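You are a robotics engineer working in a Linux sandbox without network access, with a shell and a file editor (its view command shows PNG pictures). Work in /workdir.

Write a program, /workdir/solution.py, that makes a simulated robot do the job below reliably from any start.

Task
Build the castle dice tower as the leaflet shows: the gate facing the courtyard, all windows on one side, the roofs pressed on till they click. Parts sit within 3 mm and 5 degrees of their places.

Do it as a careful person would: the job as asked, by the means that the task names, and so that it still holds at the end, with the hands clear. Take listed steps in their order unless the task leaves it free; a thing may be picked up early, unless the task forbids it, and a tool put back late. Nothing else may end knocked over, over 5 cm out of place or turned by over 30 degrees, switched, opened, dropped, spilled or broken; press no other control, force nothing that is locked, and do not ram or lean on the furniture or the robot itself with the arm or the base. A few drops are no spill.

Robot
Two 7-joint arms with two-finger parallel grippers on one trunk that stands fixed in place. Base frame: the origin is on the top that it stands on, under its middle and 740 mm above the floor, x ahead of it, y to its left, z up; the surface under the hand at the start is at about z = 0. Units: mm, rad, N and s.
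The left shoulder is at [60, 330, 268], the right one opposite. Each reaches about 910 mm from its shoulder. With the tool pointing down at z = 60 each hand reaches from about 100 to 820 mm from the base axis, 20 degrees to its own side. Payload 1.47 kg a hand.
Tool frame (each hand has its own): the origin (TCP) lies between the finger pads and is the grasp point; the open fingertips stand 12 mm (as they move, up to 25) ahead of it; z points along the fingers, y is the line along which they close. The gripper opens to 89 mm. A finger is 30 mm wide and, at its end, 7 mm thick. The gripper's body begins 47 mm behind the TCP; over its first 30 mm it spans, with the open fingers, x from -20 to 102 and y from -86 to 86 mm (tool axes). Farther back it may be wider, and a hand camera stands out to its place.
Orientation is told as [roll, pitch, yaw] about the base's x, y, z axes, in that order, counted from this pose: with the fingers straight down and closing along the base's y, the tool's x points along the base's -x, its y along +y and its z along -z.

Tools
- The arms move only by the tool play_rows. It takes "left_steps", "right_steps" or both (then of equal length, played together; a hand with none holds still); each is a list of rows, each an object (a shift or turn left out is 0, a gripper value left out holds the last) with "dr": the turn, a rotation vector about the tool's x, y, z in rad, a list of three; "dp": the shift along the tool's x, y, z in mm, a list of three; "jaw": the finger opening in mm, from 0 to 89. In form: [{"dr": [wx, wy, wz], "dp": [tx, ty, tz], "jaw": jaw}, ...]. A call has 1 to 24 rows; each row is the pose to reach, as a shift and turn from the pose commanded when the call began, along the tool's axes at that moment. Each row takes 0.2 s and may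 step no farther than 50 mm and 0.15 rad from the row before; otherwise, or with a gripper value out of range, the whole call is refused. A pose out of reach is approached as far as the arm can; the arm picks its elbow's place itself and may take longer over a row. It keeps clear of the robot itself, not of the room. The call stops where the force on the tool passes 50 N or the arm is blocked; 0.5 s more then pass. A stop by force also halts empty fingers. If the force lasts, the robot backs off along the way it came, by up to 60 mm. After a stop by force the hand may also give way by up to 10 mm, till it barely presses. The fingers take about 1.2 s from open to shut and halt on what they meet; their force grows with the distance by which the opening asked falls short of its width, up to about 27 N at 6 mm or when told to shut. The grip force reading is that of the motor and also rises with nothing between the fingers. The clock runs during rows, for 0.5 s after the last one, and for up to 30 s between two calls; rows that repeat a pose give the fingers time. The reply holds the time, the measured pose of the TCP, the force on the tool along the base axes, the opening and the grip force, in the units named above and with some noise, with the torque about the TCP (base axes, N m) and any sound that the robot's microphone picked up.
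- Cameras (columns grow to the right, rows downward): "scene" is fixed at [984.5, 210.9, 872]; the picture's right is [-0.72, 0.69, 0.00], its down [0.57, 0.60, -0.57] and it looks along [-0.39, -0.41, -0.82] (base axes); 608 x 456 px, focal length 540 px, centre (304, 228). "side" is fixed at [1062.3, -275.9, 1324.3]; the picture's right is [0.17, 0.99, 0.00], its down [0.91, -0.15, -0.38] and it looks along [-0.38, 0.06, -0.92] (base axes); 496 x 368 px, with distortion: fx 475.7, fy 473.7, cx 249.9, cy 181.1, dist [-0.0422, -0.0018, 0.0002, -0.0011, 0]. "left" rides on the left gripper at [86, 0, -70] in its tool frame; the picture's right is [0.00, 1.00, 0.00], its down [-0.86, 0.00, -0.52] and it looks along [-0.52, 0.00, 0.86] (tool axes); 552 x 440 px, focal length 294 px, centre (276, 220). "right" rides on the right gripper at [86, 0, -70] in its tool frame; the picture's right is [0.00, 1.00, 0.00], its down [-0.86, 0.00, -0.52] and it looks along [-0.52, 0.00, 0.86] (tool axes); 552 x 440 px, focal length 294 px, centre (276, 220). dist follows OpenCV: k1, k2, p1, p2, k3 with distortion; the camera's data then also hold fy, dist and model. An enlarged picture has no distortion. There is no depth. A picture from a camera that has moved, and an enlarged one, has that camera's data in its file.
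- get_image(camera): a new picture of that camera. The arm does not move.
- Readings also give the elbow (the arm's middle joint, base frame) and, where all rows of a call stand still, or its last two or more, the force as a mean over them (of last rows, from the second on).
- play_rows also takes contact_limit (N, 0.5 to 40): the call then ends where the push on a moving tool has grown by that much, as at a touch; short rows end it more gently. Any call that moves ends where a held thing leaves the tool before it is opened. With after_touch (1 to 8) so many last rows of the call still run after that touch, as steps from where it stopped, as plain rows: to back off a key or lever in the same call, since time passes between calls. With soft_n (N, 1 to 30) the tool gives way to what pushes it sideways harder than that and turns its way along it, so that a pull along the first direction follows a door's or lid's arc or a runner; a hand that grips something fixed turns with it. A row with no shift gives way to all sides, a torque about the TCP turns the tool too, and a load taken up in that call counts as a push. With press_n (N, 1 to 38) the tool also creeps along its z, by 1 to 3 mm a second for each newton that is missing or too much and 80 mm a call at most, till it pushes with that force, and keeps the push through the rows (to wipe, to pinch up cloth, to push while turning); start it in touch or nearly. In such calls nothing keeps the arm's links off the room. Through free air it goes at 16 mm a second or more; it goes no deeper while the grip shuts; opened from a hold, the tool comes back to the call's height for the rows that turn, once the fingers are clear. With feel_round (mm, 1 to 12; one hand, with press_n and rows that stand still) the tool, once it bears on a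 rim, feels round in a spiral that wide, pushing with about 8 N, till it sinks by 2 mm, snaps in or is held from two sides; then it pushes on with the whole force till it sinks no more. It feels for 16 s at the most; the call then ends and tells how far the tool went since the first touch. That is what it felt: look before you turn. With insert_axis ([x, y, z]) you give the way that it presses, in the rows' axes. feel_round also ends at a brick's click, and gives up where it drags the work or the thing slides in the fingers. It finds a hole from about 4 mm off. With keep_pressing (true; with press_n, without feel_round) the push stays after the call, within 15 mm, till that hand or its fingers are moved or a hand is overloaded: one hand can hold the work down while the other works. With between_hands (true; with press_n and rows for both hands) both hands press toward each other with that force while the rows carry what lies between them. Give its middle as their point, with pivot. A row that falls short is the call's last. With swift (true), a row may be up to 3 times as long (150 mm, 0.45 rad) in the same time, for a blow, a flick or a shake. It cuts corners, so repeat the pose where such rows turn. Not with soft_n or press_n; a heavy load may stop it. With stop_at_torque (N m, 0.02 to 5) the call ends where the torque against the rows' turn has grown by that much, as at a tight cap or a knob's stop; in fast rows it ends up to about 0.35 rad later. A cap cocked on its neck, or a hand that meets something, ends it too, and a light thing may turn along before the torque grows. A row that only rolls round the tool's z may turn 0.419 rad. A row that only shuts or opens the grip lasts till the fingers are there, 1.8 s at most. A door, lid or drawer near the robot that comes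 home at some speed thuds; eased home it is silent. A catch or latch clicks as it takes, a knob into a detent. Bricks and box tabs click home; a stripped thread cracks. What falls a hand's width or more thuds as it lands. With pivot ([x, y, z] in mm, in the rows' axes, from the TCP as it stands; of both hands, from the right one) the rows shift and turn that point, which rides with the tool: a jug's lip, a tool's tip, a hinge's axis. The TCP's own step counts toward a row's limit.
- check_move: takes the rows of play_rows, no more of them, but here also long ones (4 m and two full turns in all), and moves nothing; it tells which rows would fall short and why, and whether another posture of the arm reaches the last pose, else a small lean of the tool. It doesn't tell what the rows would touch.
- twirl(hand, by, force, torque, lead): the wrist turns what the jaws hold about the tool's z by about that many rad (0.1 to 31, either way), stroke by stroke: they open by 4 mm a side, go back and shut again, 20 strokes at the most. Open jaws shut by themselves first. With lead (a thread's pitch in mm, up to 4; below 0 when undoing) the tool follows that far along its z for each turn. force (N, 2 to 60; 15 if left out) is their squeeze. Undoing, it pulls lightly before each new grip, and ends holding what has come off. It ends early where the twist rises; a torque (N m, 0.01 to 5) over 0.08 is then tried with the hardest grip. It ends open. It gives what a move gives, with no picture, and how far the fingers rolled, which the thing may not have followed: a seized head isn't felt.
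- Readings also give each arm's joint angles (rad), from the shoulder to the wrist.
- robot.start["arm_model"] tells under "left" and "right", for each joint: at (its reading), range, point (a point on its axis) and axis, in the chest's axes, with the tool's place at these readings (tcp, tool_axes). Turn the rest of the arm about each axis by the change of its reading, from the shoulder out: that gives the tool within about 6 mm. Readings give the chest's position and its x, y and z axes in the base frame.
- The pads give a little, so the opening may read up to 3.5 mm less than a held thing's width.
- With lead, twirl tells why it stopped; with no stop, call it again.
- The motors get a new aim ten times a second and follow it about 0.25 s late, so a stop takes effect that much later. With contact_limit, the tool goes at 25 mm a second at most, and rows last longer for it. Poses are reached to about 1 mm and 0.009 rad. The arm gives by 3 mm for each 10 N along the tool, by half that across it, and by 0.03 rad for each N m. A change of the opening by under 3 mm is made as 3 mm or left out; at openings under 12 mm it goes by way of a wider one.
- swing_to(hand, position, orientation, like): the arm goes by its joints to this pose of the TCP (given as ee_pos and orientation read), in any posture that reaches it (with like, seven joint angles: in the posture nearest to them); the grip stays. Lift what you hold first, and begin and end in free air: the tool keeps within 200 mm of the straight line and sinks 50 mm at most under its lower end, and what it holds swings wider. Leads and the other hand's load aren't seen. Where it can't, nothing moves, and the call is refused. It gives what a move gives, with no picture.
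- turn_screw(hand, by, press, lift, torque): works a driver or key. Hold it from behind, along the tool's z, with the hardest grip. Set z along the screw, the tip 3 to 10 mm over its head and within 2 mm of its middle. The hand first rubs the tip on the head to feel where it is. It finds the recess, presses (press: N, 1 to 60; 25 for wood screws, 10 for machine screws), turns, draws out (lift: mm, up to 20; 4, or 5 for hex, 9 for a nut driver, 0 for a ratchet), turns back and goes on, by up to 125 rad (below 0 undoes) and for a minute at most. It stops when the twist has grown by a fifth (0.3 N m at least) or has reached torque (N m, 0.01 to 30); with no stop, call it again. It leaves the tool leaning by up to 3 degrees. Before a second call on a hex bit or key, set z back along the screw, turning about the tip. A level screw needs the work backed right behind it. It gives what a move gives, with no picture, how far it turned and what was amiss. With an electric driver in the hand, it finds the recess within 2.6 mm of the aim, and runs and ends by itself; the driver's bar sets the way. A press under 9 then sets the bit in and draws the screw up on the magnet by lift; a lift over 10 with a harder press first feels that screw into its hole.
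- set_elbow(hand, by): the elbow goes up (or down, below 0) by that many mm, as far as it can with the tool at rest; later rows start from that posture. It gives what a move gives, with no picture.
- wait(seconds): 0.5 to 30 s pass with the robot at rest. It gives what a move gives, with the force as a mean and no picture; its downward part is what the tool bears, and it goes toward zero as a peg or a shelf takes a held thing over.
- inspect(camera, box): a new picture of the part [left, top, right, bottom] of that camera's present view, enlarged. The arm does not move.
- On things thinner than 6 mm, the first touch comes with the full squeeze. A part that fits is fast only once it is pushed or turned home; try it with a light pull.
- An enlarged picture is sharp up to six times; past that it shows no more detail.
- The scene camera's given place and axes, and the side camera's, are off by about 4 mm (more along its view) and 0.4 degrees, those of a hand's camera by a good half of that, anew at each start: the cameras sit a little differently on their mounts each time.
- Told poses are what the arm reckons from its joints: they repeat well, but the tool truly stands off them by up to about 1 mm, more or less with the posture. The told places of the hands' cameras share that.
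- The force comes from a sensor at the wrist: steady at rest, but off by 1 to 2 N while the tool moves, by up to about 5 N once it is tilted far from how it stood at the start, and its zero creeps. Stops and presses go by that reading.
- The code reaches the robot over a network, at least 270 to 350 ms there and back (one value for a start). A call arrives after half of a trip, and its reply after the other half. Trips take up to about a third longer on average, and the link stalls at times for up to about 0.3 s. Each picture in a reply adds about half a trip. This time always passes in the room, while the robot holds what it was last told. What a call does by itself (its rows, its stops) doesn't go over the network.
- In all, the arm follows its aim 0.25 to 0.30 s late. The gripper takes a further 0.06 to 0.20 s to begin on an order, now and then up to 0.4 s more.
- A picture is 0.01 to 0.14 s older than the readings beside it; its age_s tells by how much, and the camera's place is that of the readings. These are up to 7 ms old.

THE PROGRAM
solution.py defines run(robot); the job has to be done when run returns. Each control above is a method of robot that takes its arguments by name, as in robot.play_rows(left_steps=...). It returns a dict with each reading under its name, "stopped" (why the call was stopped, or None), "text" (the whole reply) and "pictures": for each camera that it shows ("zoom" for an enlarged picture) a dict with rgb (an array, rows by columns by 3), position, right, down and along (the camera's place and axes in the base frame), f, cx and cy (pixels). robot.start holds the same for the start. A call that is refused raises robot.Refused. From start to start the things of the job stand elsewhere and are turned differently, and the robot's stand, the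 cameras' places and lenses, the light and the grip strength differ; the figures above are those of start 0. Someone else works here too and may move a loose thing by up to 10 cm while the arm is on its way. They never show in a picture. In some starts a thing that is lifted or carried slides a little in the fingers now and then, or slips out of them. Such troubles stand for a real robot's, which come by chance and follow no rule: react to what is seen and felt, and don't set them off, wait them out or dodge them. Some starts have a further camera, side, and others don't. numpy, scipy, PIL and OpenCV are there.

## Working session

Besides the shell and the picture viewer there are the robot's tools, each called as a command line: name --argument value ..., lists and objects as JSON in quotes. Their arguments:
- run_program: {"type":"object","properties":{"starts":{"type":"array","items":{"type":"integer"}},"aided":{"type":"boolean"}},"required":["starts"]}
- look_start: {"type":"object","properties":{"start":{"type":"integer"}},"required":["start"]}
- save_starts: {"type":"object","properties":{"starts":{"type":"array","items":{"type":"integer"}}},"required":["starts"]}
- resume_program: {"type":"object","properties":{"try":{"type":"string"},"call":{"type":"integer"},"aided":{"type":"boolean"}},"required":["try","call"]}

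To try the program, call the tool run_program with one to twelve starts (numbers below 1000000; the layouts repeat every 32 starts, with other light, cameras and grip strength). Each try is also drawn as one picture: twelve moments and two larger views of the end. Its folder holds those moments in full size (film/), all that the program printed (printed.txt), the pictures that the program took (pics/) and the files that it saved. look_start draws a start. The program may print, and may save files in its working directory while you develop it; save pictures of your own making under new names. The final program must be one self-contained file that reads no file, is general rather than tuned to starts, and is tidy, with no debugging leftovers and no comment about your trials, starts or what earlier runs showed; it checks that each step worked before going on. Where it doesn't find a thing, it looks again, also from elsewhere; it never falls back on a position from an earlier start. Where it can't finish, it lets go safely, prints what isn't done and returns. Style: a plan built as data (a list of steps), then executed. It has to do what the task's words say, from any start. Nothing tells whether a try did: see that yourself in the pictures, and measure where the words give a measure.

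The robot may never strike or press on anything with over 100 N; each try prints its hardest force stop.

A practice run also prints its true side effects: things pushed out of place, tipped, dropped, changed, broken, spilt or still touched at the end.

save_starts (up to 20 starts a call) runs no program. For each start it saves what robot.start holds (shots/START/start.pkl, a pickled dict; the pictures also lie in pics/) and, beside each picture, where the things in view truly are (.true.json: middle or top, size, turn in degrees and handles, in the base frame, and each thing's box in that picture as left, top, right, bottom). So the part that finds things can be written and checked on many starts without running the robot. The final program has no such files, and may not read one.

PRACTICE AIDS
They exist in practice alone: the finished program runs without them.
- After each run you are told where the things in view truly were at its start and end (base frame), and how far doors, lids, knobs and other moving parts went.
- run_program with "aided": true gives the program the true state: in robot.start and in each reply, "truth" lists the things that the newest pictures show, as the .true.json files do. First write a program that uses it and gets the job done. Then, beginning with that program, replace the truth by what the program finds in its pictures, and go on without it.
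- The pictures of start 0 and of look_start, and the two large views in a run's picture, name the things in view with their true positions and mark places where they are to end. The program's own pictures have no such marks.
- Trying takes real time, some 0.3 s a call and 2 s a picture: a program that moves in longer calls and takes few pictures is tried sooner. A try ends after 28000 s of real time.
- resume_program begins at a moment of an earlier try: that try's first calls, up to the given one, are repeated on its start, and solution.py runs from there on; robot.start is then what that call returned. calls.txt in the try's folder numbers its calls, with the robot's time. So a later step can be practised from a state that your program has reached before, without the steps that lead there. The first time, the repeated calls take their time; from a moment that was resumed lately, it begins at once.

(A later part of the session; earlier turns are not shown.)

```bash
cd /workdir && cat src/c_vision.py
```

```text
# ------------------------------------------------------------------ pictures

def ramp(value, zero, one):
    return np.clip((value - zero) / (one - zero), 0, 1)


def tints(rgb):
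    """Warmth, greenness and brightness of each pixel, on a log scale."""
    r, g, b = np.log(cv2.GaussianBlur(rgb.astype(np.float32), (0, 0), 0.7) + 6).transpose(2, 0, 1)
    return np.dstack([(r - b) / 2, g - (r + b) / 2, g])


def mat_tint(rgb):
    """The tint of the green table mat, which serves as the white balance."""
    pixels = tints(rgb)[::3, ::3].reshape(-1, 3)
    tint = np.array([0.0, 0.15, 4.7])
    for width in (0.09, 0.06, 0.05, 0.05):
        near = (np.abs(pixels - tint) < (3 * width, width, 0.8)).all(1)
        if near.sum() > 200:
            tint = np.median(pixels[near], axis=0)
    return tint


def camera_pose(picture):
    return axes_pose(picture["position"], [picture[k] for k in ("right", "down", "along")])


def unhidden(points, eye, others):
    """Which of the points the eye sees past the other things, given as pairs of shape and pose."""
    seen = np.ones(len(points), bool)
    for shape, pose in others:
        rays, middle = points - eye, apply(pose, shape.middle) - eye
        near = seen & (norm(np.cross(rays, middle), axis=1) < shape.radius * norm(rays, axis=1))
        if near.any():
            seen[near] = ~shape.hides(apply(inv(pose), points[near]), apply(inv(pose), eye))
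    return seen


class View:
    """A picture with its camera."""

    def __init__(self, picture, pose=None, mat=None):
        self.pose = camera_pose(picture) if pose is None else pose
        self.f = picture["f"]
        self.centre = np.array([picture["cx"], picture["cy"]]) - 0.5
        self.rgb = np.ascontiguousarray(picture["rgb"])
        self.size = np.array(self.rgb.shape[1::-1])
        self.mat = mat_tint(self.rgb) if mat is None else mat
        self.colour, self.edge_map = lru_cache(None)(self._colour), lru_cache(None)(self._edge_map)

    @property
    def eye(self):
        return self.pose[:3, 3]

    def depth(self, points):
        return (np.asarray(points) - self.eye) @ self.pose[:3, 2]

    def project(self, points):
        local = (np.asarray(points) - self.eye) @ self.pose[:3, :3]
        return local[..., :2] / np.maximum(local[..., 2:], 1) * self.f + self.centre

    def on_level(self, pixels, z):
        """Where the pixels' rays meet the level z."""
        flat = (np.asarray(pixels, float) - self.centre) / self.f
        rays = np.concatenate([flat, np.ones(flat.shape[:-1] + (1,))], -1) @ self.pose[:3, :3].T
        return self.eye + rays * ((z - self.eye[2]) / np.minimum(rays[..., 2], -1e-3))[..., None]

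    def scale(self, point):
        """Pixels per mm at the point."""
        return self.f / max(self.depth(point), 20.0)

    def inside(self, pixels, border=0):
        return ((pixels >= border) & (pixels < self.size - 1 - border)).all(-1)

    def box_round(self, points):
        """The part of the picture that holds the points, a sixth of the whole at least."""
        pixels = np.clip(self.project(points), 0, self.size)
        low, high = pixels.min(0), pixels.max(0)
        half = self.size / 2 * np.clip(((high - low) / self.size).max(), 1 / 6, 1)
        middle = np.clip((low + high) / 2, half, self.size - half)
        return [int(v) for v in np.round(np.r_[middle - half, middle + half])]

    @cached_property
    def tone(self):
        return cv2.GaussianBlur(np.sqrt(self.rgb.astype(np.float32) + 8), (0, 0), 0.8)

    @cached_property
    def tint(self):
        return tints(self.rgb) - (self.mat - (0, 0.15, 0)).astype(np.float32)

    def _colour(self, name):
        """How well each pixel goes with the named colour, from 0 to 1."""
        warm, green, bright = self.tint.transpose(2, 0, 1)
        strength, hue = np.hypot(warm, green), np.arctan2(green, warm) / DEG

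        def hued(middle, half, least):
            off = np.abs((hue - middle + 180) % 360 - 180)
            return ramp(off, half + 6, half - 6) * ramp(strength, 0.75 * least, 1.25 * least)

        neutral = ramp(np.abs(green), 0.11, 0.06) * ramp(np.abs(warm), 0.24, 0.16)
        return {
            "blue": lambda: hued(-172, 26, 0.25),
            "purple": lambda: hued(-100, 32, 0.3),
            "red": lambda: hued(-41, 18, 0.25),
            "yellow": lambda: hued(37, 16, 0.33),
            "orange": lambda: hued(14, 24, 0.65),
            "tan": lambda: hued(20, 20, 0.11) * ramp(strength, 0.6, 0.45),
            "felt": lambda: hued(97, 26, 0.33),
            "mat": lambda: ramp(np.abs(green - 0.16), 0.1, 0.06) * ramp(np.abs(warm), 0.24, 0.16),
            "white": lambda: neutral * ramp(bright, -0.1, 0.2),
            "paper": lambda: neutral * ramp(bright, -0.35, -0.05),
            "dark": lambda: ramp(bright, -0.15, -0.45),
            "stone": lambda: ramp(np.abs(green + 0.07), 0.17, 0.12) * ramp(np.abs(warm - 0.17), 0.38, 0.28),
        }[name]().astype(np.float32)

    def _edge_map(self, width):
        """For each pixel and eight directions across: how clearly an edge runs within that many pixels."""
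        tone = cv2.GaussianBlur(self.tone, (0, 0), 0.25 * width) * np.float32(np.hypot(1, 0.2 * width) / 8)
        dx, dy = cv2.Sobel(tone, -1, 1, 0), cv2.Sobel(tone, -1, 0, 1)
        slopes = np.dstack([norm(dx * np.cos(a) + dy * np.sin(a), axis=2) for a in np.arange(8) * np.pi / 8])
        slopes = np.maximum(slopes - np.roll(slopes, 4, axis=2), 0)
        return cv2.dilate((slopes / (slopes + 0.25)).astype(np.float32), np.ones((width, width)))

    def lookup(self, table, pixels, *layer):
        """The table's values at the pixels; 0 outside the picture."""
        column, row = np.moveaxis(np.clip(pixels + 0.5, 0, self.size - 1).astype(int), -1, 0)
        return table[(row, column, *layer)] * self.inside(pixels)

    def tinge(self, name, points):
        """For each point: 1 where it has the named colour, -1 where not, 0 outside the picture."""
        pixels = self.project(points)
        return 2 * self.lookup(self.colour(name), pixels) - self.inside(pixels)

    def edge_points(self, shape, pose, others=(), spacing=5.0):
        """The thing's edge points that show here, with their pixels and normals in the picture."""
        spacing /= self.scale(apply(pose, shape.middle))
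        points, directions = shape.samples(apply(inv(pose), self.eye), spacing)
        points, directions = apply(pose, points), directions @ pose[:3, :3].T
        pixels = self.project(points)
        keep = self.inside(pixels, 4)
        keep[keep] = unhidden(points[keep], self.eye, others)
        along = self.project(points + 0.1 * directions) - pixels
        keep &= norm(along, axis=1) > 0.02 * self.scale(apply(pose, shape.middle))
        normals = along[keep, ::-1] * (1, -1) / norm(along[keep], axis=1, keepdims=True)
        return points[keep], pixels[keep], normals

    def steepness(self, pixels, normals, reach):
        """Offsets along the normals, half a pixel apart, and the picture's slope at each."""
        offsets = np.arange(-reach - 1, reach + 1.1, 0.5)
        tones = 0
        for aside in (-2.0, 0.0, 2.0):
            spots = (pixels + aside * normals[:, ::-1] * (1, -1))[:, None] + offsets[:, None] * normals[:, None]
            tones = tones + cv2.remap(self.tone, spots.astype(np.float32), None, cv2.INTER_CUBIC,
                                      borderMode=cv2.BORDER_REPLICATE) / 3
        return offsets[1:-1], norm(tones[:, 2:] - tones[:, :-2], axis=2)

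    def nearest_edges(self, pixels, normals, reach):
        """How far along each normal an edge lies, and how clear it is."""
        offsets, slope = self.steepness(pixels, normals, reach)
        peaks = (slope[:, 1:-1] >= slope[:, 2:]) & (slope[:, 1:-1] > slope[:, :-2])
        appeal = peaks * np.sqrt(slope[:, 1:-1]) * np.exp(-0.5 * (offsets[1:-1] / (0.6 * reach)) ** 2)
        best, rows = appeal.argmax(1) + 1, np.arange(len(pixels))
        a, b, c = (slope[rows, best + k] for k in (-1, 0, 1))
        fine = np.clip(0.25 * (a - c) / np.minimum(a - 2 * b + c, -1e-6), -0.5, 0.5)
        return offsets[best] + fine, ramp(b, 0.1, 0.45) * peaks.any(1)

    def sensitivity(self, points, normals, about):
        """Pixels along the normals for each mm and rad of a motion in the frame `about`."""
        local = (points - self.eye) @ self.pose[:3, :3]
        pull = np.c_[normals, -(normals * local[:, :2]).sum(1) / local[:, 2]] * self.f / local[:, 2:]
        pull = pull @ self.pose[:3, :3].T @ about[:3, :3]
        return np.c_[pull, np.cross(apply(inv(about), points), pull)]


@dataclass
class Fit:
    pose: np.ndarray
    quality: float  # the share of the model's edges that the picture bears out


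def level_frame(shape, pose):
    """A frame with z up at the thing's middle."""
    return frame(apply(pose, shape.middle), heading(pose))


def best_start(view, shape, pose, ranges, others=(), about=None):
    """Tries a grid of motions (half ranges for the six axes) and gives the pose that best meets edges."""
    about = level_frame(shape, pose) if about is None else about
    points, pixels, normals = view.edge_points(shape, pose, others, spacing=8.0)
    if len(points) < 8:
        return pose
    gain = view.sensitivity(points, normals, about)
    ranges = np.array(ranges, float)
    travel = ranges * np.sqrt((gain ** 2).mean(0))
    step = max(1.5, (np.prod(2 * travel[ranges > 0] + 1) / 9000) ** (1 / np.count_nonzero(ranges)))
    grid = np.array(list(product(*[np.linspace(-r, r, 2 * int(np.ceil(t / step)) + 1)
                                   for r, t in zip(ranges, travel)])))
    moves = grid @ gain.T
    reach = int(np.abs(moves).max()) + 2
    offsets, slope = view.steepness(pixels, normals, reach)
    slope = cv2.dilate(slope / (slope + 0.4), np.ones((1, 2 * int(step) - 1)))
    columns = np.round((moves - offsets[0]) * 2).astype(int)
    scores = slope[np.arange(len(points)), columns].mean(1)
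    scores -= 0.02 * norm(grid / np.maximum(ranges, 1e-9), axis=1)
    return about @ from_vector(grid[scores.argmax()]) @ inv(about) @ pose


def fit(view, shape, pose, freedom, others=(), about=None, start=None, reaches=(5, 3, 2, 2)):
    """Moves the model onto the picture's edges; `freedom` is how far it may stray on each of six axes."""
    about = level_frame(shape, pose) if about is None else about
    stiffness = np.diag(1 / np.square(freedom))
    motion = np.zeros(6) if start is None else to_vector(inv(about) @ start @ inv(pose) @ about)
    quality = 0.0
    for reach in reaches:
        now = about @ from_vector(motion)
        points, pixels, normals = view.edge_points(shape, now @ inv(about) @ pose, others)
        if len(points) < 10:
            return Fit(pose, 0.0)
        offsets, clear = view.nearest_edges(pixels, normals, reach)
        gain, step = view.sensitivity(points, normals, now), np.zeros(6)
        for width in np.geomspace(reach, 0.25 * reach, 5):
            weights = clear / (1 + ((offsets - gain @ step) / width) ** 2)
            step = np.linalg.solve((gain.T * weights) @ gain + stiffness,
                                   gain.T @ (weights * offsets) - stiffness @ motion)
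        motion = to_vector(from_vector(motion) @ from_vector(step))
        quality = float(np.mean(clear * ramp(np.abs(offsets - gain @ step), 1.3, 0.6)))
    return Fit(about @ from_vector(motion) @ inv(about) @ pose, quality)


def colour_share(view, shape, pose):
    """How much of the thing's picture has its colour."""
    mask = np.zeros(view.size[::-1], np.uint8)
    for solid in shape.painted:
        corners = np.clip(view.project(apply(pose, solid)), -1e4, 1e4)
        cv2.fillConvexPoly(mask, cv2.convexHull(np.round(8 * corners).astype(np.int32)), 1, shift=3)
    return float(view.colour(shape.colour)[mask > 0].sum() / max(mask.sum(), 1))


def lock_on(view, shape, pose, play, others):
    """Fits a thing that lies within `play` mm of the pose, and weighs in its colour."""
    turn = min(0.3, 1.5 * play / shape.radius) * (bool(shape.turns) or lean(pose) > 0.1)
    for part in (1.0, 0.4):
        pose = best_start(view, shape, pose, np.array([play, play, 0, 0, 0, turn]) * part, others)
    result = fit(view, shape, pose, (5, 5, 1, shape.wobble, shape.wobble, 0.1), others, reaches=(3, 2, 2))
    shown = view.inside(view.project(apply(result.pose, shape.corners)), -0.05 * view.size).mean()
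    return Fit(result.pose, result.quality * np.sqrt(ramp(colour_share(view, shape, result.pose), 0, 0.35) * ramp(shown, 0, 0.8)))


def search(view, shape, rest, ground, others, count):
    """Finds things of this shape that lie as `rest` does, at any place and heading; best first.

    `ground` gives the level that things stand on at a point.
    """
    rest = shape.stood(shifted(rest, -apply(rest, shape.middle)), 0)
    height = apply(rest, shape.middle)[2]
    step = np.clip(shape.radius / 14, 2, 8)
    turns = shape.turns if abs(rest[2, 2]) > 0.99 else 1
    spread = norm(apply(rest, shape.corners)[:, :2], axis=1).max()
    yaws = np.linspace(0, 2 * np.pi / max(turns, 1), int(np.pi * spread / step / turns) + 1 if turns else 1, False)
    poses = [frame(yaw=yaw) @ rest for yaw in yaws]
    scale = view.scale(view.on_level(view.size / 2, height))
    density = cv2.blur(view.colour(shape.colour), (int(1.2 * shape.radius * scale) + 1,) * 2)
    edges = view.edge_map(int(step * scale) | 1)
    corners = view.on_level(list(product(*zip((0, 0), view.size))), height)[:, :2]
    low, high = np.maximum(corners.min(0), (0, -900)), np.minimum(corners.max(0), 900)
    offsets = step * np.array(list(product(np.arange(-9.5, 10), np.arange(-9.5, 10), (0,))))
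    hits = []
    for x, y in product(*[np.arange(a + 10 * step, b + 10 * step, 20 * step) for a, b in zip(low, high)]):
        tile = np.array([x, y, ground(np.array([x, y, 0]))])
        middles = tile + offsets + height * UP
        presence = ramp(view.lookup(density, view.project(middles)), 0.03, 0.15)
        keep = presence > 0
        keep[keep] = unhidden(middles[keep], view.eye, others)
        if not keep.any():
            continue
        for pose in poses:
            pose = shifted(pose, tile)
            points, directions = (rows @ pose[:3, :3].T for rows in shape.sketch(apply(inv(pose), view.eye)))
            points += pose[:3, 3]
            along = view.project(points + 0.1 * directions) - view.project(points)
            bins = np.round(np.arctan2(along[:, 0], -along[:, 1]) * 8 / np.pi).astype(int) % 8
            scores = view.lookup(edges, view.project(points + offsets[keep, None]), bins).mean(1) * presence[keep]
            hits.append((scores.max(), shifted(pose, offsets[keep][scores.argmax()])))
    picked = []
    for score, pose in sorted(hits, key=lambda hit: -hit[0]):
        if len(picked) == count or score < 0.25:
            break
        if all(apart(pose, other) > 3 * step or angle_between(pose, other) > 7 * step / spread for other in picked):
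            picked.append(pose)
    found = []
    for pose in picked:
        middle = apply(pose, shape.middle)
        pose = shifted(pose, view.on_level(view.project(middle), ground(middle) + height) - middle)
        found.append(lock_on(view, shape, pose, 1.5 * step, others))
    return sorted(found, key=lambda result: -result.quality)


def storey_turn(view, shape, pose, others, expected):
    """Tells a storey's four sides apart by its ramp and window; in doubt, it keeps to the pose expected."""
    top, scores = shape.corners[:, 2].max(), []
    mouth = np.array(list(product(np.linspace(-22, 22, 12), np.linspace(-22, 22, 12), (top,))))
    poses = [pose @ frame(yaw=k * np.pi / 2) for k in range(4)]

    def agreement(colour, points, there):
        return np.mean(view.tinge(colour, points) * np.where(there, 1, -1) * unhidden(points, view.eye, others))

    for turned in poses:
        eye = apply(inv(turned), view.eye)
        (x0, z0), (x1, z1) = shape.ramp
        normal, rays = np.array([z0 - z1, 0, x1 - x0]), mouth - eye
        steps = (((x0, 0, z0) - eye) @ normal) / (rays @ normal)
        x, y, _ = (eye + rays * steps[:, None]).T
        score = agreement("felt", apply(turned, mouth), (steps > 1) & (x > x0) & (x < x1) & (np.abs(y) < 25))
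        for side in poses:
            if apply(inv(side), view.eye)[1] < -50:
                score += 0.3 * agreement("yellow", apply(side, shape.window), side is turned)
        scores.append(score + 0.1 * (expected is not None and angle_between(turned, expected) < 0.3))
    return poses[np.argmax(scores)]


def facing(point):
    """Rows [x, y, heading] of the places from which the leaflet would face the point."""
    yaw, away, aside = np.array(list(product(np.arange(0, 360, 5) * DEG, range(90, 400, 14), range(-196, 200, 14)))).T
    places = np.c_[point[0] - away * np.cos(yaw) + aside * np.sin(yaw),
                   point[1] - away * np.sin(yaw) - aside * np.cos(yaw), yaw]
    return places[norm(places[:, :2], axis=1) < norm(point[:2]) + 50]


def find_tent(views, shape, places):
    """Finds the leaflet near one of the places, by the colours at its marks."""
    def score(places):
        x, y, yaw = places.T[..., None]
        cos, sin, total = np.cos(yaw), np.sin(yaw), 0
        for view, (colour, weight, points) in product(views, shape.marks):
            u, v, z = points.T
            placed = np.stack([x + cos * u - sin * v, y + sin * u + cos * v, z + 0 * x], -1)
            front = cos * (view.eye[0] - x) + sin * (view.eye[1] - y) > -0.25 * view.eye[2]
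            total = total + weight * (view.tinge(colour, placed) * front).mean(1)
        return total

    for step in (14.0, 7.0, 3.0):
        best = places[np.argsort(-score(places))[:20]]
        places = best[:, None] + np.array(list(product((-2, -1, 0, 1, 2), repeat=3))) * (step, step, step / 200)
        places = places.reshape(-1, 3)
    scores = score(places)
    x, y, yaw = places[scores.argmax()]
    return Fit(frame((x, y, 0), yaw), scores.max())


def calibrate(picture, opening, mount):
    """The true pose of a hand's camera in the tool's frame, from the finger pads that it sees."""
    view, pads = View(picture, mount), pads_shape(opening)
    start = best_start(view, pads, np.eye(4), (6, 6, 10, 0, 0, 0.015), about=mount)
    result = fit(view, pads, np.eye(4), (2, 2, 2.5, 0.004, 0.004, 0.004), about=mount, start=start)
    return Fit(inv(result.pose) @ mount, result.quality)
```

```bash
cd /workdir && cat src/d_arm.py src/e_planner.py
```

```text
# ------------------------------------------------------------------ arms

TURN_STEP = 0.5 * DEG  # rows take effect in steps of this angle and of 1 mm
MOUNT = frame((86, 0, -70.5), pitch=-31.15 * DEG) @ frame(yaw=np.pi / 2)  # a hand's camera in the tool's frame


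def chain_of_balls(start, end, radius):
    """Rows [x, y, z, radius] of balls that fill a rod."""
    count = int(norm(np.subtract(end, start)) / radius) + 2
    return np.c_[np.linspace(start, end, count), np.full(count, radius)]


def carried(poses, balls):
    """The balls as each of the poses carries them."""
    centres = balls[:, :3] @ poses[:, :3, :3].transpose(0, 2, 1) + poses[:, None, :3, 3]
    return np.dstack([centres, np.broadcast_to(balls[:, 3], centres.shape[:2])])


@lru_cache(None)
def hand_balls(opening):
    """Balls in the tool's frame that fill the gripper and its camera."""
    y, tip = opening / 2, fingertip(opening)
    half = [(x, y + 3.5, tip - back, 3.5) for x in np.linspace(-12.5, 12.5, 6) for back in np.arange(3.5, 40, 5)]
    half += [(x, y + out, tip, 0) for x in (-16, 16) for out in (0, 7)]
    half += [(x, y + 8.5, tip - back, 5.5) for x in (-5, 5) for back in (17.5, 25, 33, 41)]
    half += [(x, y + out, tip - back, 13) for x in (-6, 6) for out, back in ((13, 50), (28, 60))]
    half += [(0, y / 2 + 32, -64, 19), (0, 24, -72, 27), (0, 14, -102, 40)]
    body = [(0, 0, -72, 27), (0, 0, -140, 42), (-45, 0, -100, 23), (93, 0, -81, 25), (65, 0, -112, 20)]
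    return np.r_[half, np.array(half) * (1, -1, 1, 1), body]


class Chain:
    """The joints of one arm; works on many postures at once."""

    def __init__(self, model, chest):
        self.limits = np.array(model["range"], float)
        undo, points, axes = chest, [], []
        for point, axis, reading in zip(model["point"], model["axis"], model["at"]):
            axis = np.array(axis) / norm(axis)
            points.append(apply(undo, point))
            axes.append(undo[:3, :3] @ axis)
            undo = undo @ frame(point) @ from_vector(np.r_[0, 0, 0, -reading * axis]) @ inv(frame(point))
        self.points, self.axes = np.array(points), np.array(axes)
        self.home = undo @ axes_pose(model["tcp"], model["tool_axes"])
        self.twists = np.zeros((7, 4, 4))
        self.twists[:, :3, :3] = [np.cross(np.eye(3), axis) for axis in axes]
        self.twists[:, :3, 3] = np.cross(points, axes)
        forearm = points[4] + axes[4] * ((points[3] - points[4]) @ axes[4])
        bend = points[6] - 97 * self.home[:3, 2]
        self.balls = [(1, chain_of_balls((points[0] + points[2]) / 2, points[2], 75)),
                      (3, chain_of_balls(points[3], forearm, 62)),
                      (4, chain_of_balls(forearm, points[4], 55)),
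                      (5, chain_of_balls(points[5], bend, 55)),
                      (5, chain_of_balls(bend, points[6], 45))]

    def links(self, joints):
        angles = np.atleast_2d(joints)[..., None, None]
        links = np.eye(4) + np.sin(angles) * self.twists + (1 - np.cos(angles)) * (self.twists @ self.twists)
        for k in range(1, 7):
            links[:, k] = links[:, k - 1] @ links[:, k]
        return links

    def tools(self, joints):
        return self.links(joints)[:, 6] @ self.home

    def body(self, joints):
        links = self.links(joints)
        return np.concatenate([carried(links[:, k], balls) for k, balls in self.balls], axis=1)

    def solve(self, tools, seed=None):
        """Elbow-up postures for these poses of the tool, and which of them are usable."""
        def turn_left(now):
            return Rotation.from_matrix(tools[:, :3, :3] @ now[:, :3, :3].transpose(0, 2, 1)).as_rotvec()

        joints = np.tile([0, 0.4, 0, 1.7, 0, 1.04, 0] if seed is None else seed, (len(tools), 1)).astype(float)
        if seed is None:
            wrist = tools[:, :3, 3] - 247 * tools[:, :3, 2] - self.points[0]
            joints[:, 0] = np.arctan2(wrist[:, 1], wrist[:, 0]) * self.axes[0, 2]
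            left = self.tools(joints)[:, :3, :3].transpose(0, 2, 1) @ tools[:, :3, :3]
            roll = np.arctan2(left[:, 1, 0] - left[:, 0, 1], left[:, 0, 0] + left[:, 1, 1])
            joints[:, 6] = roll * (self.axes[6] @ self.home[:3, 2])
        free = [0, 1, 3, 4, 5, 6]
        for _ in range(20):
            links = self.links(joints)
            now = links[:, 6] @ self.home
            error = np.c_[tools[:, :3, 3] - now[:, :3, 3], 200 * turn_left(now)]
            if np.abs(error).max() < 0.05:
                break
            axes = np.einsum("nkij,kj->nki", links[..., :3, :3], self.axes)
            points = np.einsum("nkij,kj->nki", links[..., :3, :3], self.points) + links[..., :3, 3]
            gain = np.dstack([np.cross(axes, now[:, None, :3, 3] - points), 200 * axes])[:, free]
            step = np.linalg.solve(gain @ gain.transpose(0, 2, 1) + 25 * np.eye(6), gain @ error[..., None])[..., 0]
            joints[:, free] += step / np.maximum(1, np.abs(step).max(1, keepdims=True) / 0.4)
        if seed is None:
            joints[:, 6] = (joints[:, 6] + np.pi) % (2 * np.pi) - np.pi
        usable = ((joints > self.limits[:, 0] + 0.2) & (joints < self.limits[:, 1] - 0.2)).all(1)
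        return joints, usable & (norm(error, axis=1) < 0.5) & (np.abs(joints[:, 3] - 1.8) < 1.05) & (np.abs(joints[:, 5]) > 0.25)


class Arm:
    """One arm with its gripper and camera. Both arms share the dict of the newest readings."""

    def __init__(self, robot, side, readings):
        self.robot, self.side, self.readings = robot, side, readings
        self.chain = Chain(robot.start["arm_model"][side], axes_pose(readings["chest position"], readings["chest axes"]))
        picture = robot.start["pictures"][side]
        mount = calibrate(picture, self.opening, MOUNT)
        self.mount = mount.pose if mount.quality > 0.6 else inv(self.tool) @ camera_pose(picture)
        self.lens = View(picture)
        self.rest = frame((330, np.sign(self.chain.points[0, 1]) * 500, 330), np.pi) @ DOWN
        self.settled = True
        self.twin = column_shape(), frame(self.chain.points[0] * (1, -1, 0))
        self.load = self.grip = self.origin = None  # what it holds, how, and where it took it from

    @property
    def tool(self):
        return frame(self.readings[f"{self.side}_ee_pos"], *self.readings[f"{self.side}_orientation"][::-1]) @ DOWN

    @property
    def joints(self):
        return np.array(self.readings[f"{self.side}_joint angles"], float)

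    @property
    def opening(self):
        return self.readings[f"{self.side}_opening"]

    @property
    def resting(self):
        return apart(self.tool, self.rest) < 30

    def note(self, reply, may_stop=False):
        self.readings.update(reply)
        self.settled = False
        if self.load:
            self.load.pose = self.tool @ inv(self.grip.hold)
            if abs(self.opening - self.grip.width) > 2.5:
                lost, self.load = self.load, None
                lost.known = False
                raise Trouble(f"the {lost.kind} slipped out of the fingers")
        if reply["stopped"] and not may_stop:
            raise Trouble(f"the {self.side} arm was stopped: {reply['stopped']}")
        return reply

    def play(self, rows, **options):
        return self.note(self.robot.play_rows(**{f"{self.side}_steps": rows}, **options), "contact_limit" in options)

    def jaw(self, opening):
        self.play([{"jaw": float(np.clip(opening, 0, 89))}])

    def glide(self, goal, pace=35.0, point=(0, 0, 0), jaw=None, **options):
        """Goes straight to the goal at `pace` mm a row; `point`, in the tool's frame, arrives most exactly."""
        move = inv(self.tool) @ goal
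        wanted = to_vector(move)[3:]
        turns = (np.round(wanted / TURN_STEP) + list(product((-1, 0, 1), (-1, 0, 1), (0,)))) * TURN_STEP
        shifts = apply(move, point) - Rotation.from_rotvec(turns).apply(np.array(point, float))
        best = np.argmin(norm(shifts - np.round(shifts), axis=1) ** 2 + (30 * norm(turns - wanted, axis=1)) ** 2)
        shift, turn = np.round(shifts[best]), turns[best]
        count = int(np.clip(np.ceil(max(norm(shift) / pace, norm(turn) / 0.13)), 1, 22))
        shares = np.minimum(np.arange(1, count + 3) / count, 1)
        rows = [{"dp": (share * shift).tolist(), "dr": (share * turn).tolist()} for share in shares]
        if jaw is not None:
            rows[0]["jaw"] = float(np.clip(jaw, 0, 89))
        return self.play(rows, **options)

    def carry(self, pose, **options):
        """Brings what the hand holds straight to the pose."""
        return self.glide(pose @ self.grip.hold, point=inv(self.grip.hold)[:3, 3], **options)

    def aim(self, pose):
        """Brings what the hand holds to the pose as exactly as it can."""
        for _ in range(3):
            self.carry(pose)
            if apart(self.load.pose, pose) < 0.5:
                break

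    def holds_at(self, pose):
        """Notes where the held part is seen to be."""
        self.load.pose, self.grip = pose, replace(self.grip, hold=inv(pose) @ self.tool)

    def bear_down(self, rows, force, **options):
        """Plays the rows while the tool presses straight down."""
        if lean(self.tool @ DOWN) > 0.12:
            options["insert_axis"] = (-self.tool[2, :3]).tolist()
        self.play(rows, press_n=force, **options)

    def swing(self, goal, joints):
        orientation = Rotation.from_matrix((goal @ DOWN)[:3, :3]).as_euler("xyz")
        return self.note(self.robot.swing_to(hand=self.side, position=goal[:3, 3].tolist(),
                                             orientation=orientation.tolist(), like=joints.tolist()))

    def look(self, points=None):
        """A picture from the hand's camera at rest, enlarged round the points."""
        if not self.settled:
            self.note(self.robot.wait(seconds=0.5))
            self.settled = True
        self.lens.pose = self.tool @ self.mount
        if points is None:
            picture = self.robot.get_image(camera=self.side)["pictures"][self.side]
        else:
            picture = self.robot.inspect(camera=self.side, box=self.lens.box_round(points))["pictures"]["zoom"]
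        return View(picture, self.lens.pose, self.lens.mat)


# ------------------------------------------------------------------ planning of grips and ways

HOVER = 55.0  # height from which a hand goes straight down to a part
RELEASE = 4.0  # how far each finger opens to let go


def clearance(balls, solids):
    """For each set of balls, how far it keeps off the table and the solids, up to 30 mm."""
    centres, radii = balls[..., :3], balls[..., 3]
    gaps = np.minimum(centres[..., 2] - radii, 30.0)
    low, high = (centres - radii[..., None]).min(1), (centres + radii[..., None]).max(1)
    for shape, pose in solids:
        corners = apply(pose, shape.corners)
        first, last = corners.min(0) - 30, corners.max(0) + 30
        sets = np.flatnonzero(((high > first) & (low < last)).all(1))
        reach = radii[sets, :, None]
        row, column = np.nonzero(((centres[sets] + reach > first) & (centres[sets] - reach < last)).all(2))
        near = sets[row], column
        if len(row):
            gaps[near] = np.minimum(gaps[near], shape.distance(apply(inv(pose), centres[near])) - radii[near])
    return gaps.min(1)


def wrists(tools):
    return tools[:, :3, 3] - 247 * tools[:, :3, 2]


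def within_reason(tools):
    """Which poses of the tool have the fingers level with each other and the wrist off the table."""
    return (np.abs(tools[:, 2, 1]) < 0.25) & (wrists(tools)[:, 2] > 70)


def posture_costs(arm, tools, opening, solids, least=1.0):
    """How awkward each pose of the tool is to come straight down to; infinite where that cannot be done."""
    solids = solids + [arm.twin]
    costs, gaps = np.full(len(tools), np.inf), np.full(len(tools), -np.inf)
    left = np.flatnonzero(within_reason(tools) & (norm(wrists(tools) - arm.chain.points[0], axis=1) < 730))
    if len(left):
        gaps[left] = clearance(carried(tools[left], hand_balls(opening)), solids)
        left = np.flatnonzero(gaps > least)
    if len(left):
        joints, usable = arm.chain.solve(tools[left])
        above, also = arm.chain.solve(frame(HOVER * UP) @ tools[left])
        room = clearance(arm.chain.body(joints), solids)
        gaps[left] = np.minimum(gaps[left], clearance(carried(frame(20 * UP) @ tools[left], hand_balls(opening)), solids))
        strain = ramp(np.abs(joints[:, 6]), 2.0, 3.0) + ramp(joints[:, 3], 1.2, 0.7) + ramp(np.abs(joints[:, 5]), 0.6, 0.2)
        cost = 0.5 * strain + 0.5 * ramp(gaps[left], 5, 0) + ramp(room, 30, 0) + 0.1 * np.abs(joints[:, 4])
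        usable &= also & (np.abs(above - joints).max(1) < 0.6) & (room > 0) & (gaps[left] > least)
        costs[left] = np.where(usable, cost, np.inf)
    return costs


@dataclass(frozen=True, eq=False)
class Grip:
    hold: np.ndarray  # the tool in the part's frame
    width: float
    slack: float  # the room for each finger as it comes down
    cost: float

    @property
    def opening(self):
        return self.width + 2 * self.slack


@lru_cache(None)
def grips(shape):
    """The ways to hold a part, the plainest first."""
    found = []
    for pinch, width, depths, offsets, cost in shape.pinches:
        for angle, flip, depth, offset, slack in product(np.arange(-120, 121, 7.5), (0, np.pi), depths, offsets, (6, 3)):
            hold = pinch @ frame(pitch=angle * DEG) @ frame(yaw=flip) @ DOWN
            hold = hold @ frame((offset, 0, depth - fingertip(width)))
            extra = abs(angle) / 30 + abs(offset) / 12 + 0.2 * (depth != depths[0]) + 0.4 * (slack < 6)
            found.append(Grip(hold, width, slack, cost + extra))
    return sorted(found, key=lambda grip: grip.cost)


def equal_turns(shape):
    """The turns about its z that leave a part as it was."""
    count = 1 if shape.ramp is not None else shape.turns or 24
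    return [frame(yaw=2 * np.pi * k / count) for k in range(count)]


def grip_costs(arm, some, poses, solids, letting_go):
    """Posture costs for each of some grips at each pose of the part."""
    costs = np.zeros((len(some), len(poses)))
    openings = np.array([grip.width + 2 * RELEASE if letting_go else grip.opening for grip in some])
    for opening in np.unique(openings):
        holds = np.array([grip.hold for grip, wide in zip(some, openings) if wide == opening])
        tools = (np.array(poses) @ holds[:, None]).reshape(-1, 4, 4)
        costs[openings == opening] = posture_costs(arm, tools, opening, solids).reshape(len(holds), -1)
    return costs


@dataclass
class Transfer:
    cost: float
    arm: Arm
    grip: Grip
    source: np.ndarray
    goal: int  # which of the goals


def transfers(arms, some, sources, goals, solids):
    """The ways to bring a part from one of its equal poses to a goal with one of some grips."""
    some = [grip for grip in some if within_reason(sources @ grip.hold).any() and within_reason(goals @ grip.hold).any()]
    for arm in arms:
        taking = grip_costs(arm, some, sources, solids, letting_go=False)
        able = np.flatnonzero(np.isfinite(taking.min(1)))
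        for k, placing in zip(able, grip_costs(arm, [some[k] for k in able], goals, solids, letting_go=True)):
            cost = some[k].cost + taking[k].min() + 0.3 * arm.resting
            for goal in np.flatnonzero(np.isfinite(placing)):
                yield Transfer(cost + placing[goal], arm, some[k], sources[taking[k].argmin()], goal)


def best_transfer(arms, shape, pose, goals, solids, onward=None):
    """The best way to bring a part to one of the goals in one grip, or None.

    With `onward`, a second grip has to lead from that goal to one of these poses.
    """
    sources, goals = pose @ np.array(equal_turns(shape)), np.array(goals)
    ways, further = [], np.full(len(goals), 0.0 if onward is None else np.inf)
    best, done, every = None, 0, grips(shape)
    while done < len(every) and not (best and best.cost < every[done].cost + 0.6):
        some = every[done:done + done // 2 + 4]
        done += len(some)
        ways += transfers(arms, some, sources, goals, solids)
        if onward is not None:
            for way in transfers(arms, some, np.array(onward), goals, solids):
                further[way.goal] = min(further[way.goal], way.cost)
        best = min((way for way in ways if np.isfinite(further[way.goal])),
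                   key=lambda way: way.cost + further[way.goal], default=None)
    return best


def routes(arm, goal, solids):
    """Clear ways to the goal, short ones first: how far to rise, and the postures to swing through."""
    balls, solids = hand_balls(round(arm.opening)), solids + [arm.twin]
    if arm.load:
        points = np.concatenate([np.linspace(*edge, 4) for edge in arm.load.shape.edges])
        balls = np.r_[balls, np.c_[apply(inv(arm.grip.hold), points), np.zeros(len(points))]]
    heights = np.array([0, 30, 60, 100, 150])
    lifts = np.array([frame(height * UP) for height in heights])
    starts, can_start = arm.chain.solve(lifts @ arm.tool, arm.joints)
    ends, can_end = arm.chain.solve(lifts @ goal)
    can_start[0] = True
    options = product(np.flatnonzero(can_start), np.flatnonzero(can_end), (0, 0.15, 0.35, 0.6))
    for a, b, back in sorted(options, key=lambda o: heights[o[0]] + heights[o[1]] + 500 * o[2] + 60 * bool(o[2])):
        between = (starts[a] + ends[b]) / 2 - back * np.array([0, 1, 0, -0.5, 0, -0.5, 0])
        stops = [starts[a]] + [between] * bool(back) + [ends[b]]
        for first, last in zip(stops, stops[1:]):
            joints = np.linspace(first, last, int(np.abs(last - first).max() / 0.06) + 3)
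            tools = arm.chain.tools(joints)
            off_line = tools[:, :3, 3] - np.linspace(tools[0, :3, 3], tools[-1, :3, 3], len(tools))
            if (norm(off_line, axis=1).max() > 170 or tools[:, 2, 3].min() < tools[[0, -1], 2, 3].min() - 35
                    or clearance(carried(tools, balls), solids).min() < 14
                    or clearance(arm.chain.body(joints), solids).min() < 0):
                break
        else:
            yield heights[a], stops[1:]
```

```bash
cd /workdir && cat src/f_table.py
```

```text
# ------------------------------------------------------------------ what is on the table

GROUNDS = {"courtyard": COURT_TOP, "orange tray": TRAY_FLOOR, "white tray": TRAY_FLOOR}
OVERVIEW = 285.0  # the tool's height for a look over the table
DOUBTFUL, SEEN, CERTAIN = 0.45, 0.62, 0.88  # qualities of a fit


@dataclass(eq=False)
class Thing:
    kind: str
    home: str  # the ground on which to look for it first
    pose: np.ndarray = None  # where it was last seen
    known: bool = False  # whether it is still taken to be there
    seat: np.ndarray = None  # its place in the courtyard's frame, once it is built in
    clicked: bool = False

    @property
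    def shape(self):
        return SHAPES[self.kind]

    @property
    def middle(self):
        return apply(self.pose, self.shape.middle)


class Table:
    """Keeps track of the things on the table and moves the arms among them."""

    def __init__(self, robot, things):
        self.robot, self.things = robot, things
        readings = dict(robot.start)
        self.arms = [Arm(robot, side, readings) for side in ("left", "right")]
        self.fixtures = [(stand_shape(), np.eye(4))]
        self.leaflet = headroom_shape(), np.eye(4)
        self.courtyard = self.all("courtyard")[0]
        self.courtyard.seat = np.eye(4)

    def all(self, kind):
        return [thing for thing in self.things if thing.kind == kind]

    def known(self, *but):
        return [thing for thing in self.things if thing.known and thing not in but]

    def built(self):
        return [thing for thing in self.things if thing.seat is not None and thing is not self.courtyard]

    def solids(self, *but):
        return [(thing.shape, thing.pose) for thing in self.known(*but)] + self.fixtures + [self.leaflet]

    def occluders(self, arm, *but):
        return self.solids(*but) + [(fingers_shape(round(arm.opening)), arm.tool)]

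    def ground(self, point):
        """The level of what a loose part would stand on at the point."""
        for thing in self.known():
            if thing.kind in GROUNDS and (np.abs(apply(inv(thing.pose), point)) < thing.shape.corners.max(0))[:2].all():
                return GROUNDS[thing.kind]
        return 0.0

    def relocate(self, thing, pose):
        """Notes where a thing is; what is built on the courtyard goes with it."""
        if thing is self.courtyard:
            for part in self.built():
                part.pose = pose @ inv(thing.pose) @ part.pose
        if thing.pose is None and thing.shape.holder and lean(pose) < 0.2:
            self.fixtures.append((thing.shape.holder, pose))
        thing.pose, thing.known = pose, True

    # ---- getting about

    def park(self, *but):
        for arm in self.arms:
            if arm not in but and not arm.resting:
                self.move(arm, arm.rest)

    def travel(self, arm, goal):
        self.park(arm)
        self.move(arm, goal)

    def move(self, arm, goal):
        if norm(arm.tool[:3, 3] - goal[:3, 3]) < 15 and angle_between(arm.tool, goal) < 0.15:
            arm.glide(goal)
            return
        base = arm.tool
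        for rise, postures in routes(arm, goal, self.solids(arm.load)):
            try:
                if abs(base[2, 3] + rise - arm.tool[2, 3]) > 5:
                    arm.glide(shifted(base, rise * UP))
                for joints in postures:
                    arm.swing(arm.chain.tools(joints)[0], joints)
            except self.robot.Refused:
                if apart(arm.tool, base) < 5:
                    continue
                break
            if norm(arm.tool[:3, 3] - goal[:3, 3]) > 4:
                arm.glide(goal)
            return
        raise Trouble(f"the {arm.side} arm finds no clear way")

    def hover_over(self, point):
        """Brings a hand high above the point, with its camera looking down on it; gives that arm, or None."""
        options = []
        for arm in [arm for arm in self.arms if arm.load] or self.arms:
            outward = np.arctan2(*(point - arm.chain.points[0])[1::-1])
            turns, tilts = np.array(list(product(np.arange(-90, 91, 30) * DEG, (0, 0.25, 0.5)))).T
            tools = np.array([frame((*point[:2], 0), outward, -tilt) @ frame(OVERVIEW * UP, np.pi + turn) @ DOWN
                              for turn, tilt in zip(turns, tilts)]) @ frame((0.2 * OVERVIEW, 0, 0))
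            costs = posture_costs(arm, tools, 89, self.solids(arm.load), least=20) + np.abs(turns) + 4 * tilts
            options.append((costs.min() + norm(point - arm.tool[:3, 3]) / 300, tools[costs.argmin()], arm))
        cost, tool, arm = min(options, key=lambda option: option[0])
        if not np.isfinite(cost):
            return None
        self.travel(arm, tool)
        if not arm.load and arm.opening < 80:
            arm.jaw(89)
        return arm

    # ---- finding things

    def candidates(self, view, thing, others):
        """Where the thing may be in the view, in any of the ways it can lie; the likeliest first."""
        ground = (lambda point: 0.0) if thing.kind in GROUNDS else self.ground
        count = 4 + 3 * sum(not other.known for other in self.all(thing.kind))
        found = [result for rest in thing.shape.rests for result in search(view, thing.shape, rest, ground, others, count)]
        return sorted(found, key=lambda result: 0.03 * lean(result.pose) - result.quality)

    def is_free(self, thing, pose):
        """Whether nothing else that is known takes up the room that the thing would have."""
        points = apply(pose, [(solid.mean(0) + corner) / 2 for solid in thing.shape.solids for corner in solid])
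        return thing.kind in GROUNDS or all(other.shape.distance(apply(inv(other.pose), points)).min() > -1
                                            for other in self.known(thing) if other.kind not in GROUNDS)

    def note_sighting(self, thing, pose, view, others):
        if thing.shape.ramp is not None and lean(pose) < 0.2:
            pose = storey_turn(view, thing.shape, pose, others, thing.pose if thing.known else None)
        self.relocate(thing, pose)

    def take_stock(self, arm, view, kind):
        """Notes the missing things of this kind that the view shows; a doubtful one gets a closer picture."""
        wanted = [thing for thing in self.all(kind) if not thing.known]
        shape, doubts = SHAPES[kind], 2 + len(wanted)
        others = self.occluders(arm, *self.built() * (kind in GROUNDS))
        for result in self.candidates(view, wanted[0], others):
            if not wanted or result.quality < DOUBTFUL or not self.is_free(wanted[0], result.pose):
                continue
            best_view = view
            if result.quality < CERTAIN and kind not in GROUNDS:
                doubts -= 1
                if doubts < 0:
                    break
                best_view = arm.look(shape.surroundings(result.pose, 15))
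                result = lock_on(best_view, shape, result.pose, 3, others)
            if result.quality > (DOUBTFUL if kind in GROUNDS else SEEN):
                self.note_sighting(wanted.pop(), result.pose, best_view, others)

    def forget_moved(self, arm, view):
        """Forgets the loose things that ought to show in the view and do not."""
        for thing in self.known(arm.load, *self.built()):
            others, points = self.occluders(arm, thing), apply(thing.pose, thing.shape.corners)
            if (view.inside(view.project(points)) & unhidden(points + UP, view.eye, others)).mean() > 0.8:
                if lock_on(view, thing.shape, thing.pose, 4, others).quality < DOUBTFUL:
                    thing.known = False

    def overview(self, place, things):
        """Looks down on the place for whichever of the things are missing."""
        arm = self.hover_over(place)
        if arm:
            view = arm.look(Shape.circle(*place[:2], 0, 185))
            known = self.known()
            self.forget_moved(arm, view)
            for kind in dict.fromkeys(thing.kind for thing in self.things if thing in things + known and not thing.known):
                self.take_stock(arm, view, kind)

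    def seek(self, things, hints=()):
        """Looks at the hinted places, at the things' last places and ever farther round, till all are found."""
        places = list(hints) + [thing.middle for thing in things if thing.pose is not None and not thing.known]
        grounds = [thing for thing in self.known() if thing.kind in GROUNDS]
        places += [ground.middle for ground in sorted(grounds, key=lambda ground: ground.kind != things[0].home)]
        places += [*Shape.circle(*places[0], 130, 4), *Shape.circle(*places[0], 320, 7)]
        for k, place in enumerate(places):
            if all(thing.known for thing in things):
                return
            if all(norm((place - earlier)[:2]) > 60 for earlier in places[:k]) and place[0] > 100:
                self.overview(place, things)
        for thing in things:
            if not thing.known:
                raise Trouble(f"the {thing.kind} cannot be found")

    def sight(self, arm, thing):
        """Measures the pose of a loose thing from close by."""
        view, others = arm.look(thing.shape.surroundings(thing.pose, 20)), self.occluders(arm, thing)
        result = lock_on(view, thing.shape, thing.pose, 4, others)
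        if result.quality < CERTAIN:
            rivals = [rival for rival in self.candidates(view, thing, others) if self.is_free(thing, rival.pose)]
            if rivals and rivals[0].quality > result.quality + 0.05:
                result = rivals[0]
        if result.quality < SEEN:
            thing.known = False
            raise Trouble(f"the {thing.kind} is not where it was")
        self.note_sighting(thing, result.pose, view, others)

    def hints(self, scene, kind):
        """Where the scene camera suggests that a ground lies, with the mat round it."""
        def merit(result):
            border = SHAPES[kind].surroundings(result.pose, 30) * (1, 1, 0)
            return result.quality + 0.5 * scene.tinge("mat", border).mean()

        found = sorted(self.candidates(scene, self.all(kind)[0], []), key=merit, reverse=True)
        return [result.pose[:3, 3] for result in found[:4]] or [np.array([480.0, 0.0, 0.0])]

    def survey(self):
        """Finds the leaflet, the courtyard, the trays and the parts on them."""
        self.park()
        scene = View(self.robot.get_image(camera="scene")["pictures"]["scene"])
        hints = {kind: self.hints(scene, kind) for kind in GROUNDS}
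        tents = [find_tent([scene], shape, facing(hints["courtyard"][0])) for shape in LEAFLETS]
        shape, tent = max(zip(LEAFLETS, tents), key=lambda pair: pair[1].quality)
        self.leaflet = shape, tent.pose
        self.seek([self.courtyard], hints["courtyard"])
        views = [scene] + [arm.look() for arm in self.arms if not arm.resting]
        self.leaflet = shape, find_tent(views, shape, np.array([[*tent.pose[:2, 3], heading(tent.pose)]])).pose
        for kind in GROUNDS:
            self.seek([thing for thing in self.things if thing.home == kind], hints[kind][:1])

    def free_places(self, thing):
        """Poses on the trays in which a part can be set down for a new grip."""
        shape = thing.shape
        trays = [tray for tray in self.known(self.courtyard) if tray.kind in GROUNDS]
        grid = list(product(*[np.linspace(-1, 1, 6) * (half - shape.radius) for half in (125, 112)], (TRAY_FLOOR,)))
        spots = np.concatenate([apply(tray.pose, grid) for tray in trays])
        room = np.min([other.distance(apply(inv(pose), spots + 4 * UP)) for other, pose in self.solids(thing, *trays)], 0)
        detour = norm(spots - self.courtyard.middle, axis=1) + 0.3 * norm(spots - thing.middle, axis=1)
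        order = [k for k in np.argsort(detour - 4 * np.minimum(room, shape.radius + 50)) if room[k] > shape.radius + 8]
        return [shape.stood(frame(spots[k], yaw) @ shifted(rest, -apply(rest, shape.middle)), TRAY_FLOOR)
                for k, yaw, rest in product(order[:12:2], np.arange(0, 360, 30) * DEG, shape.steady)]
```

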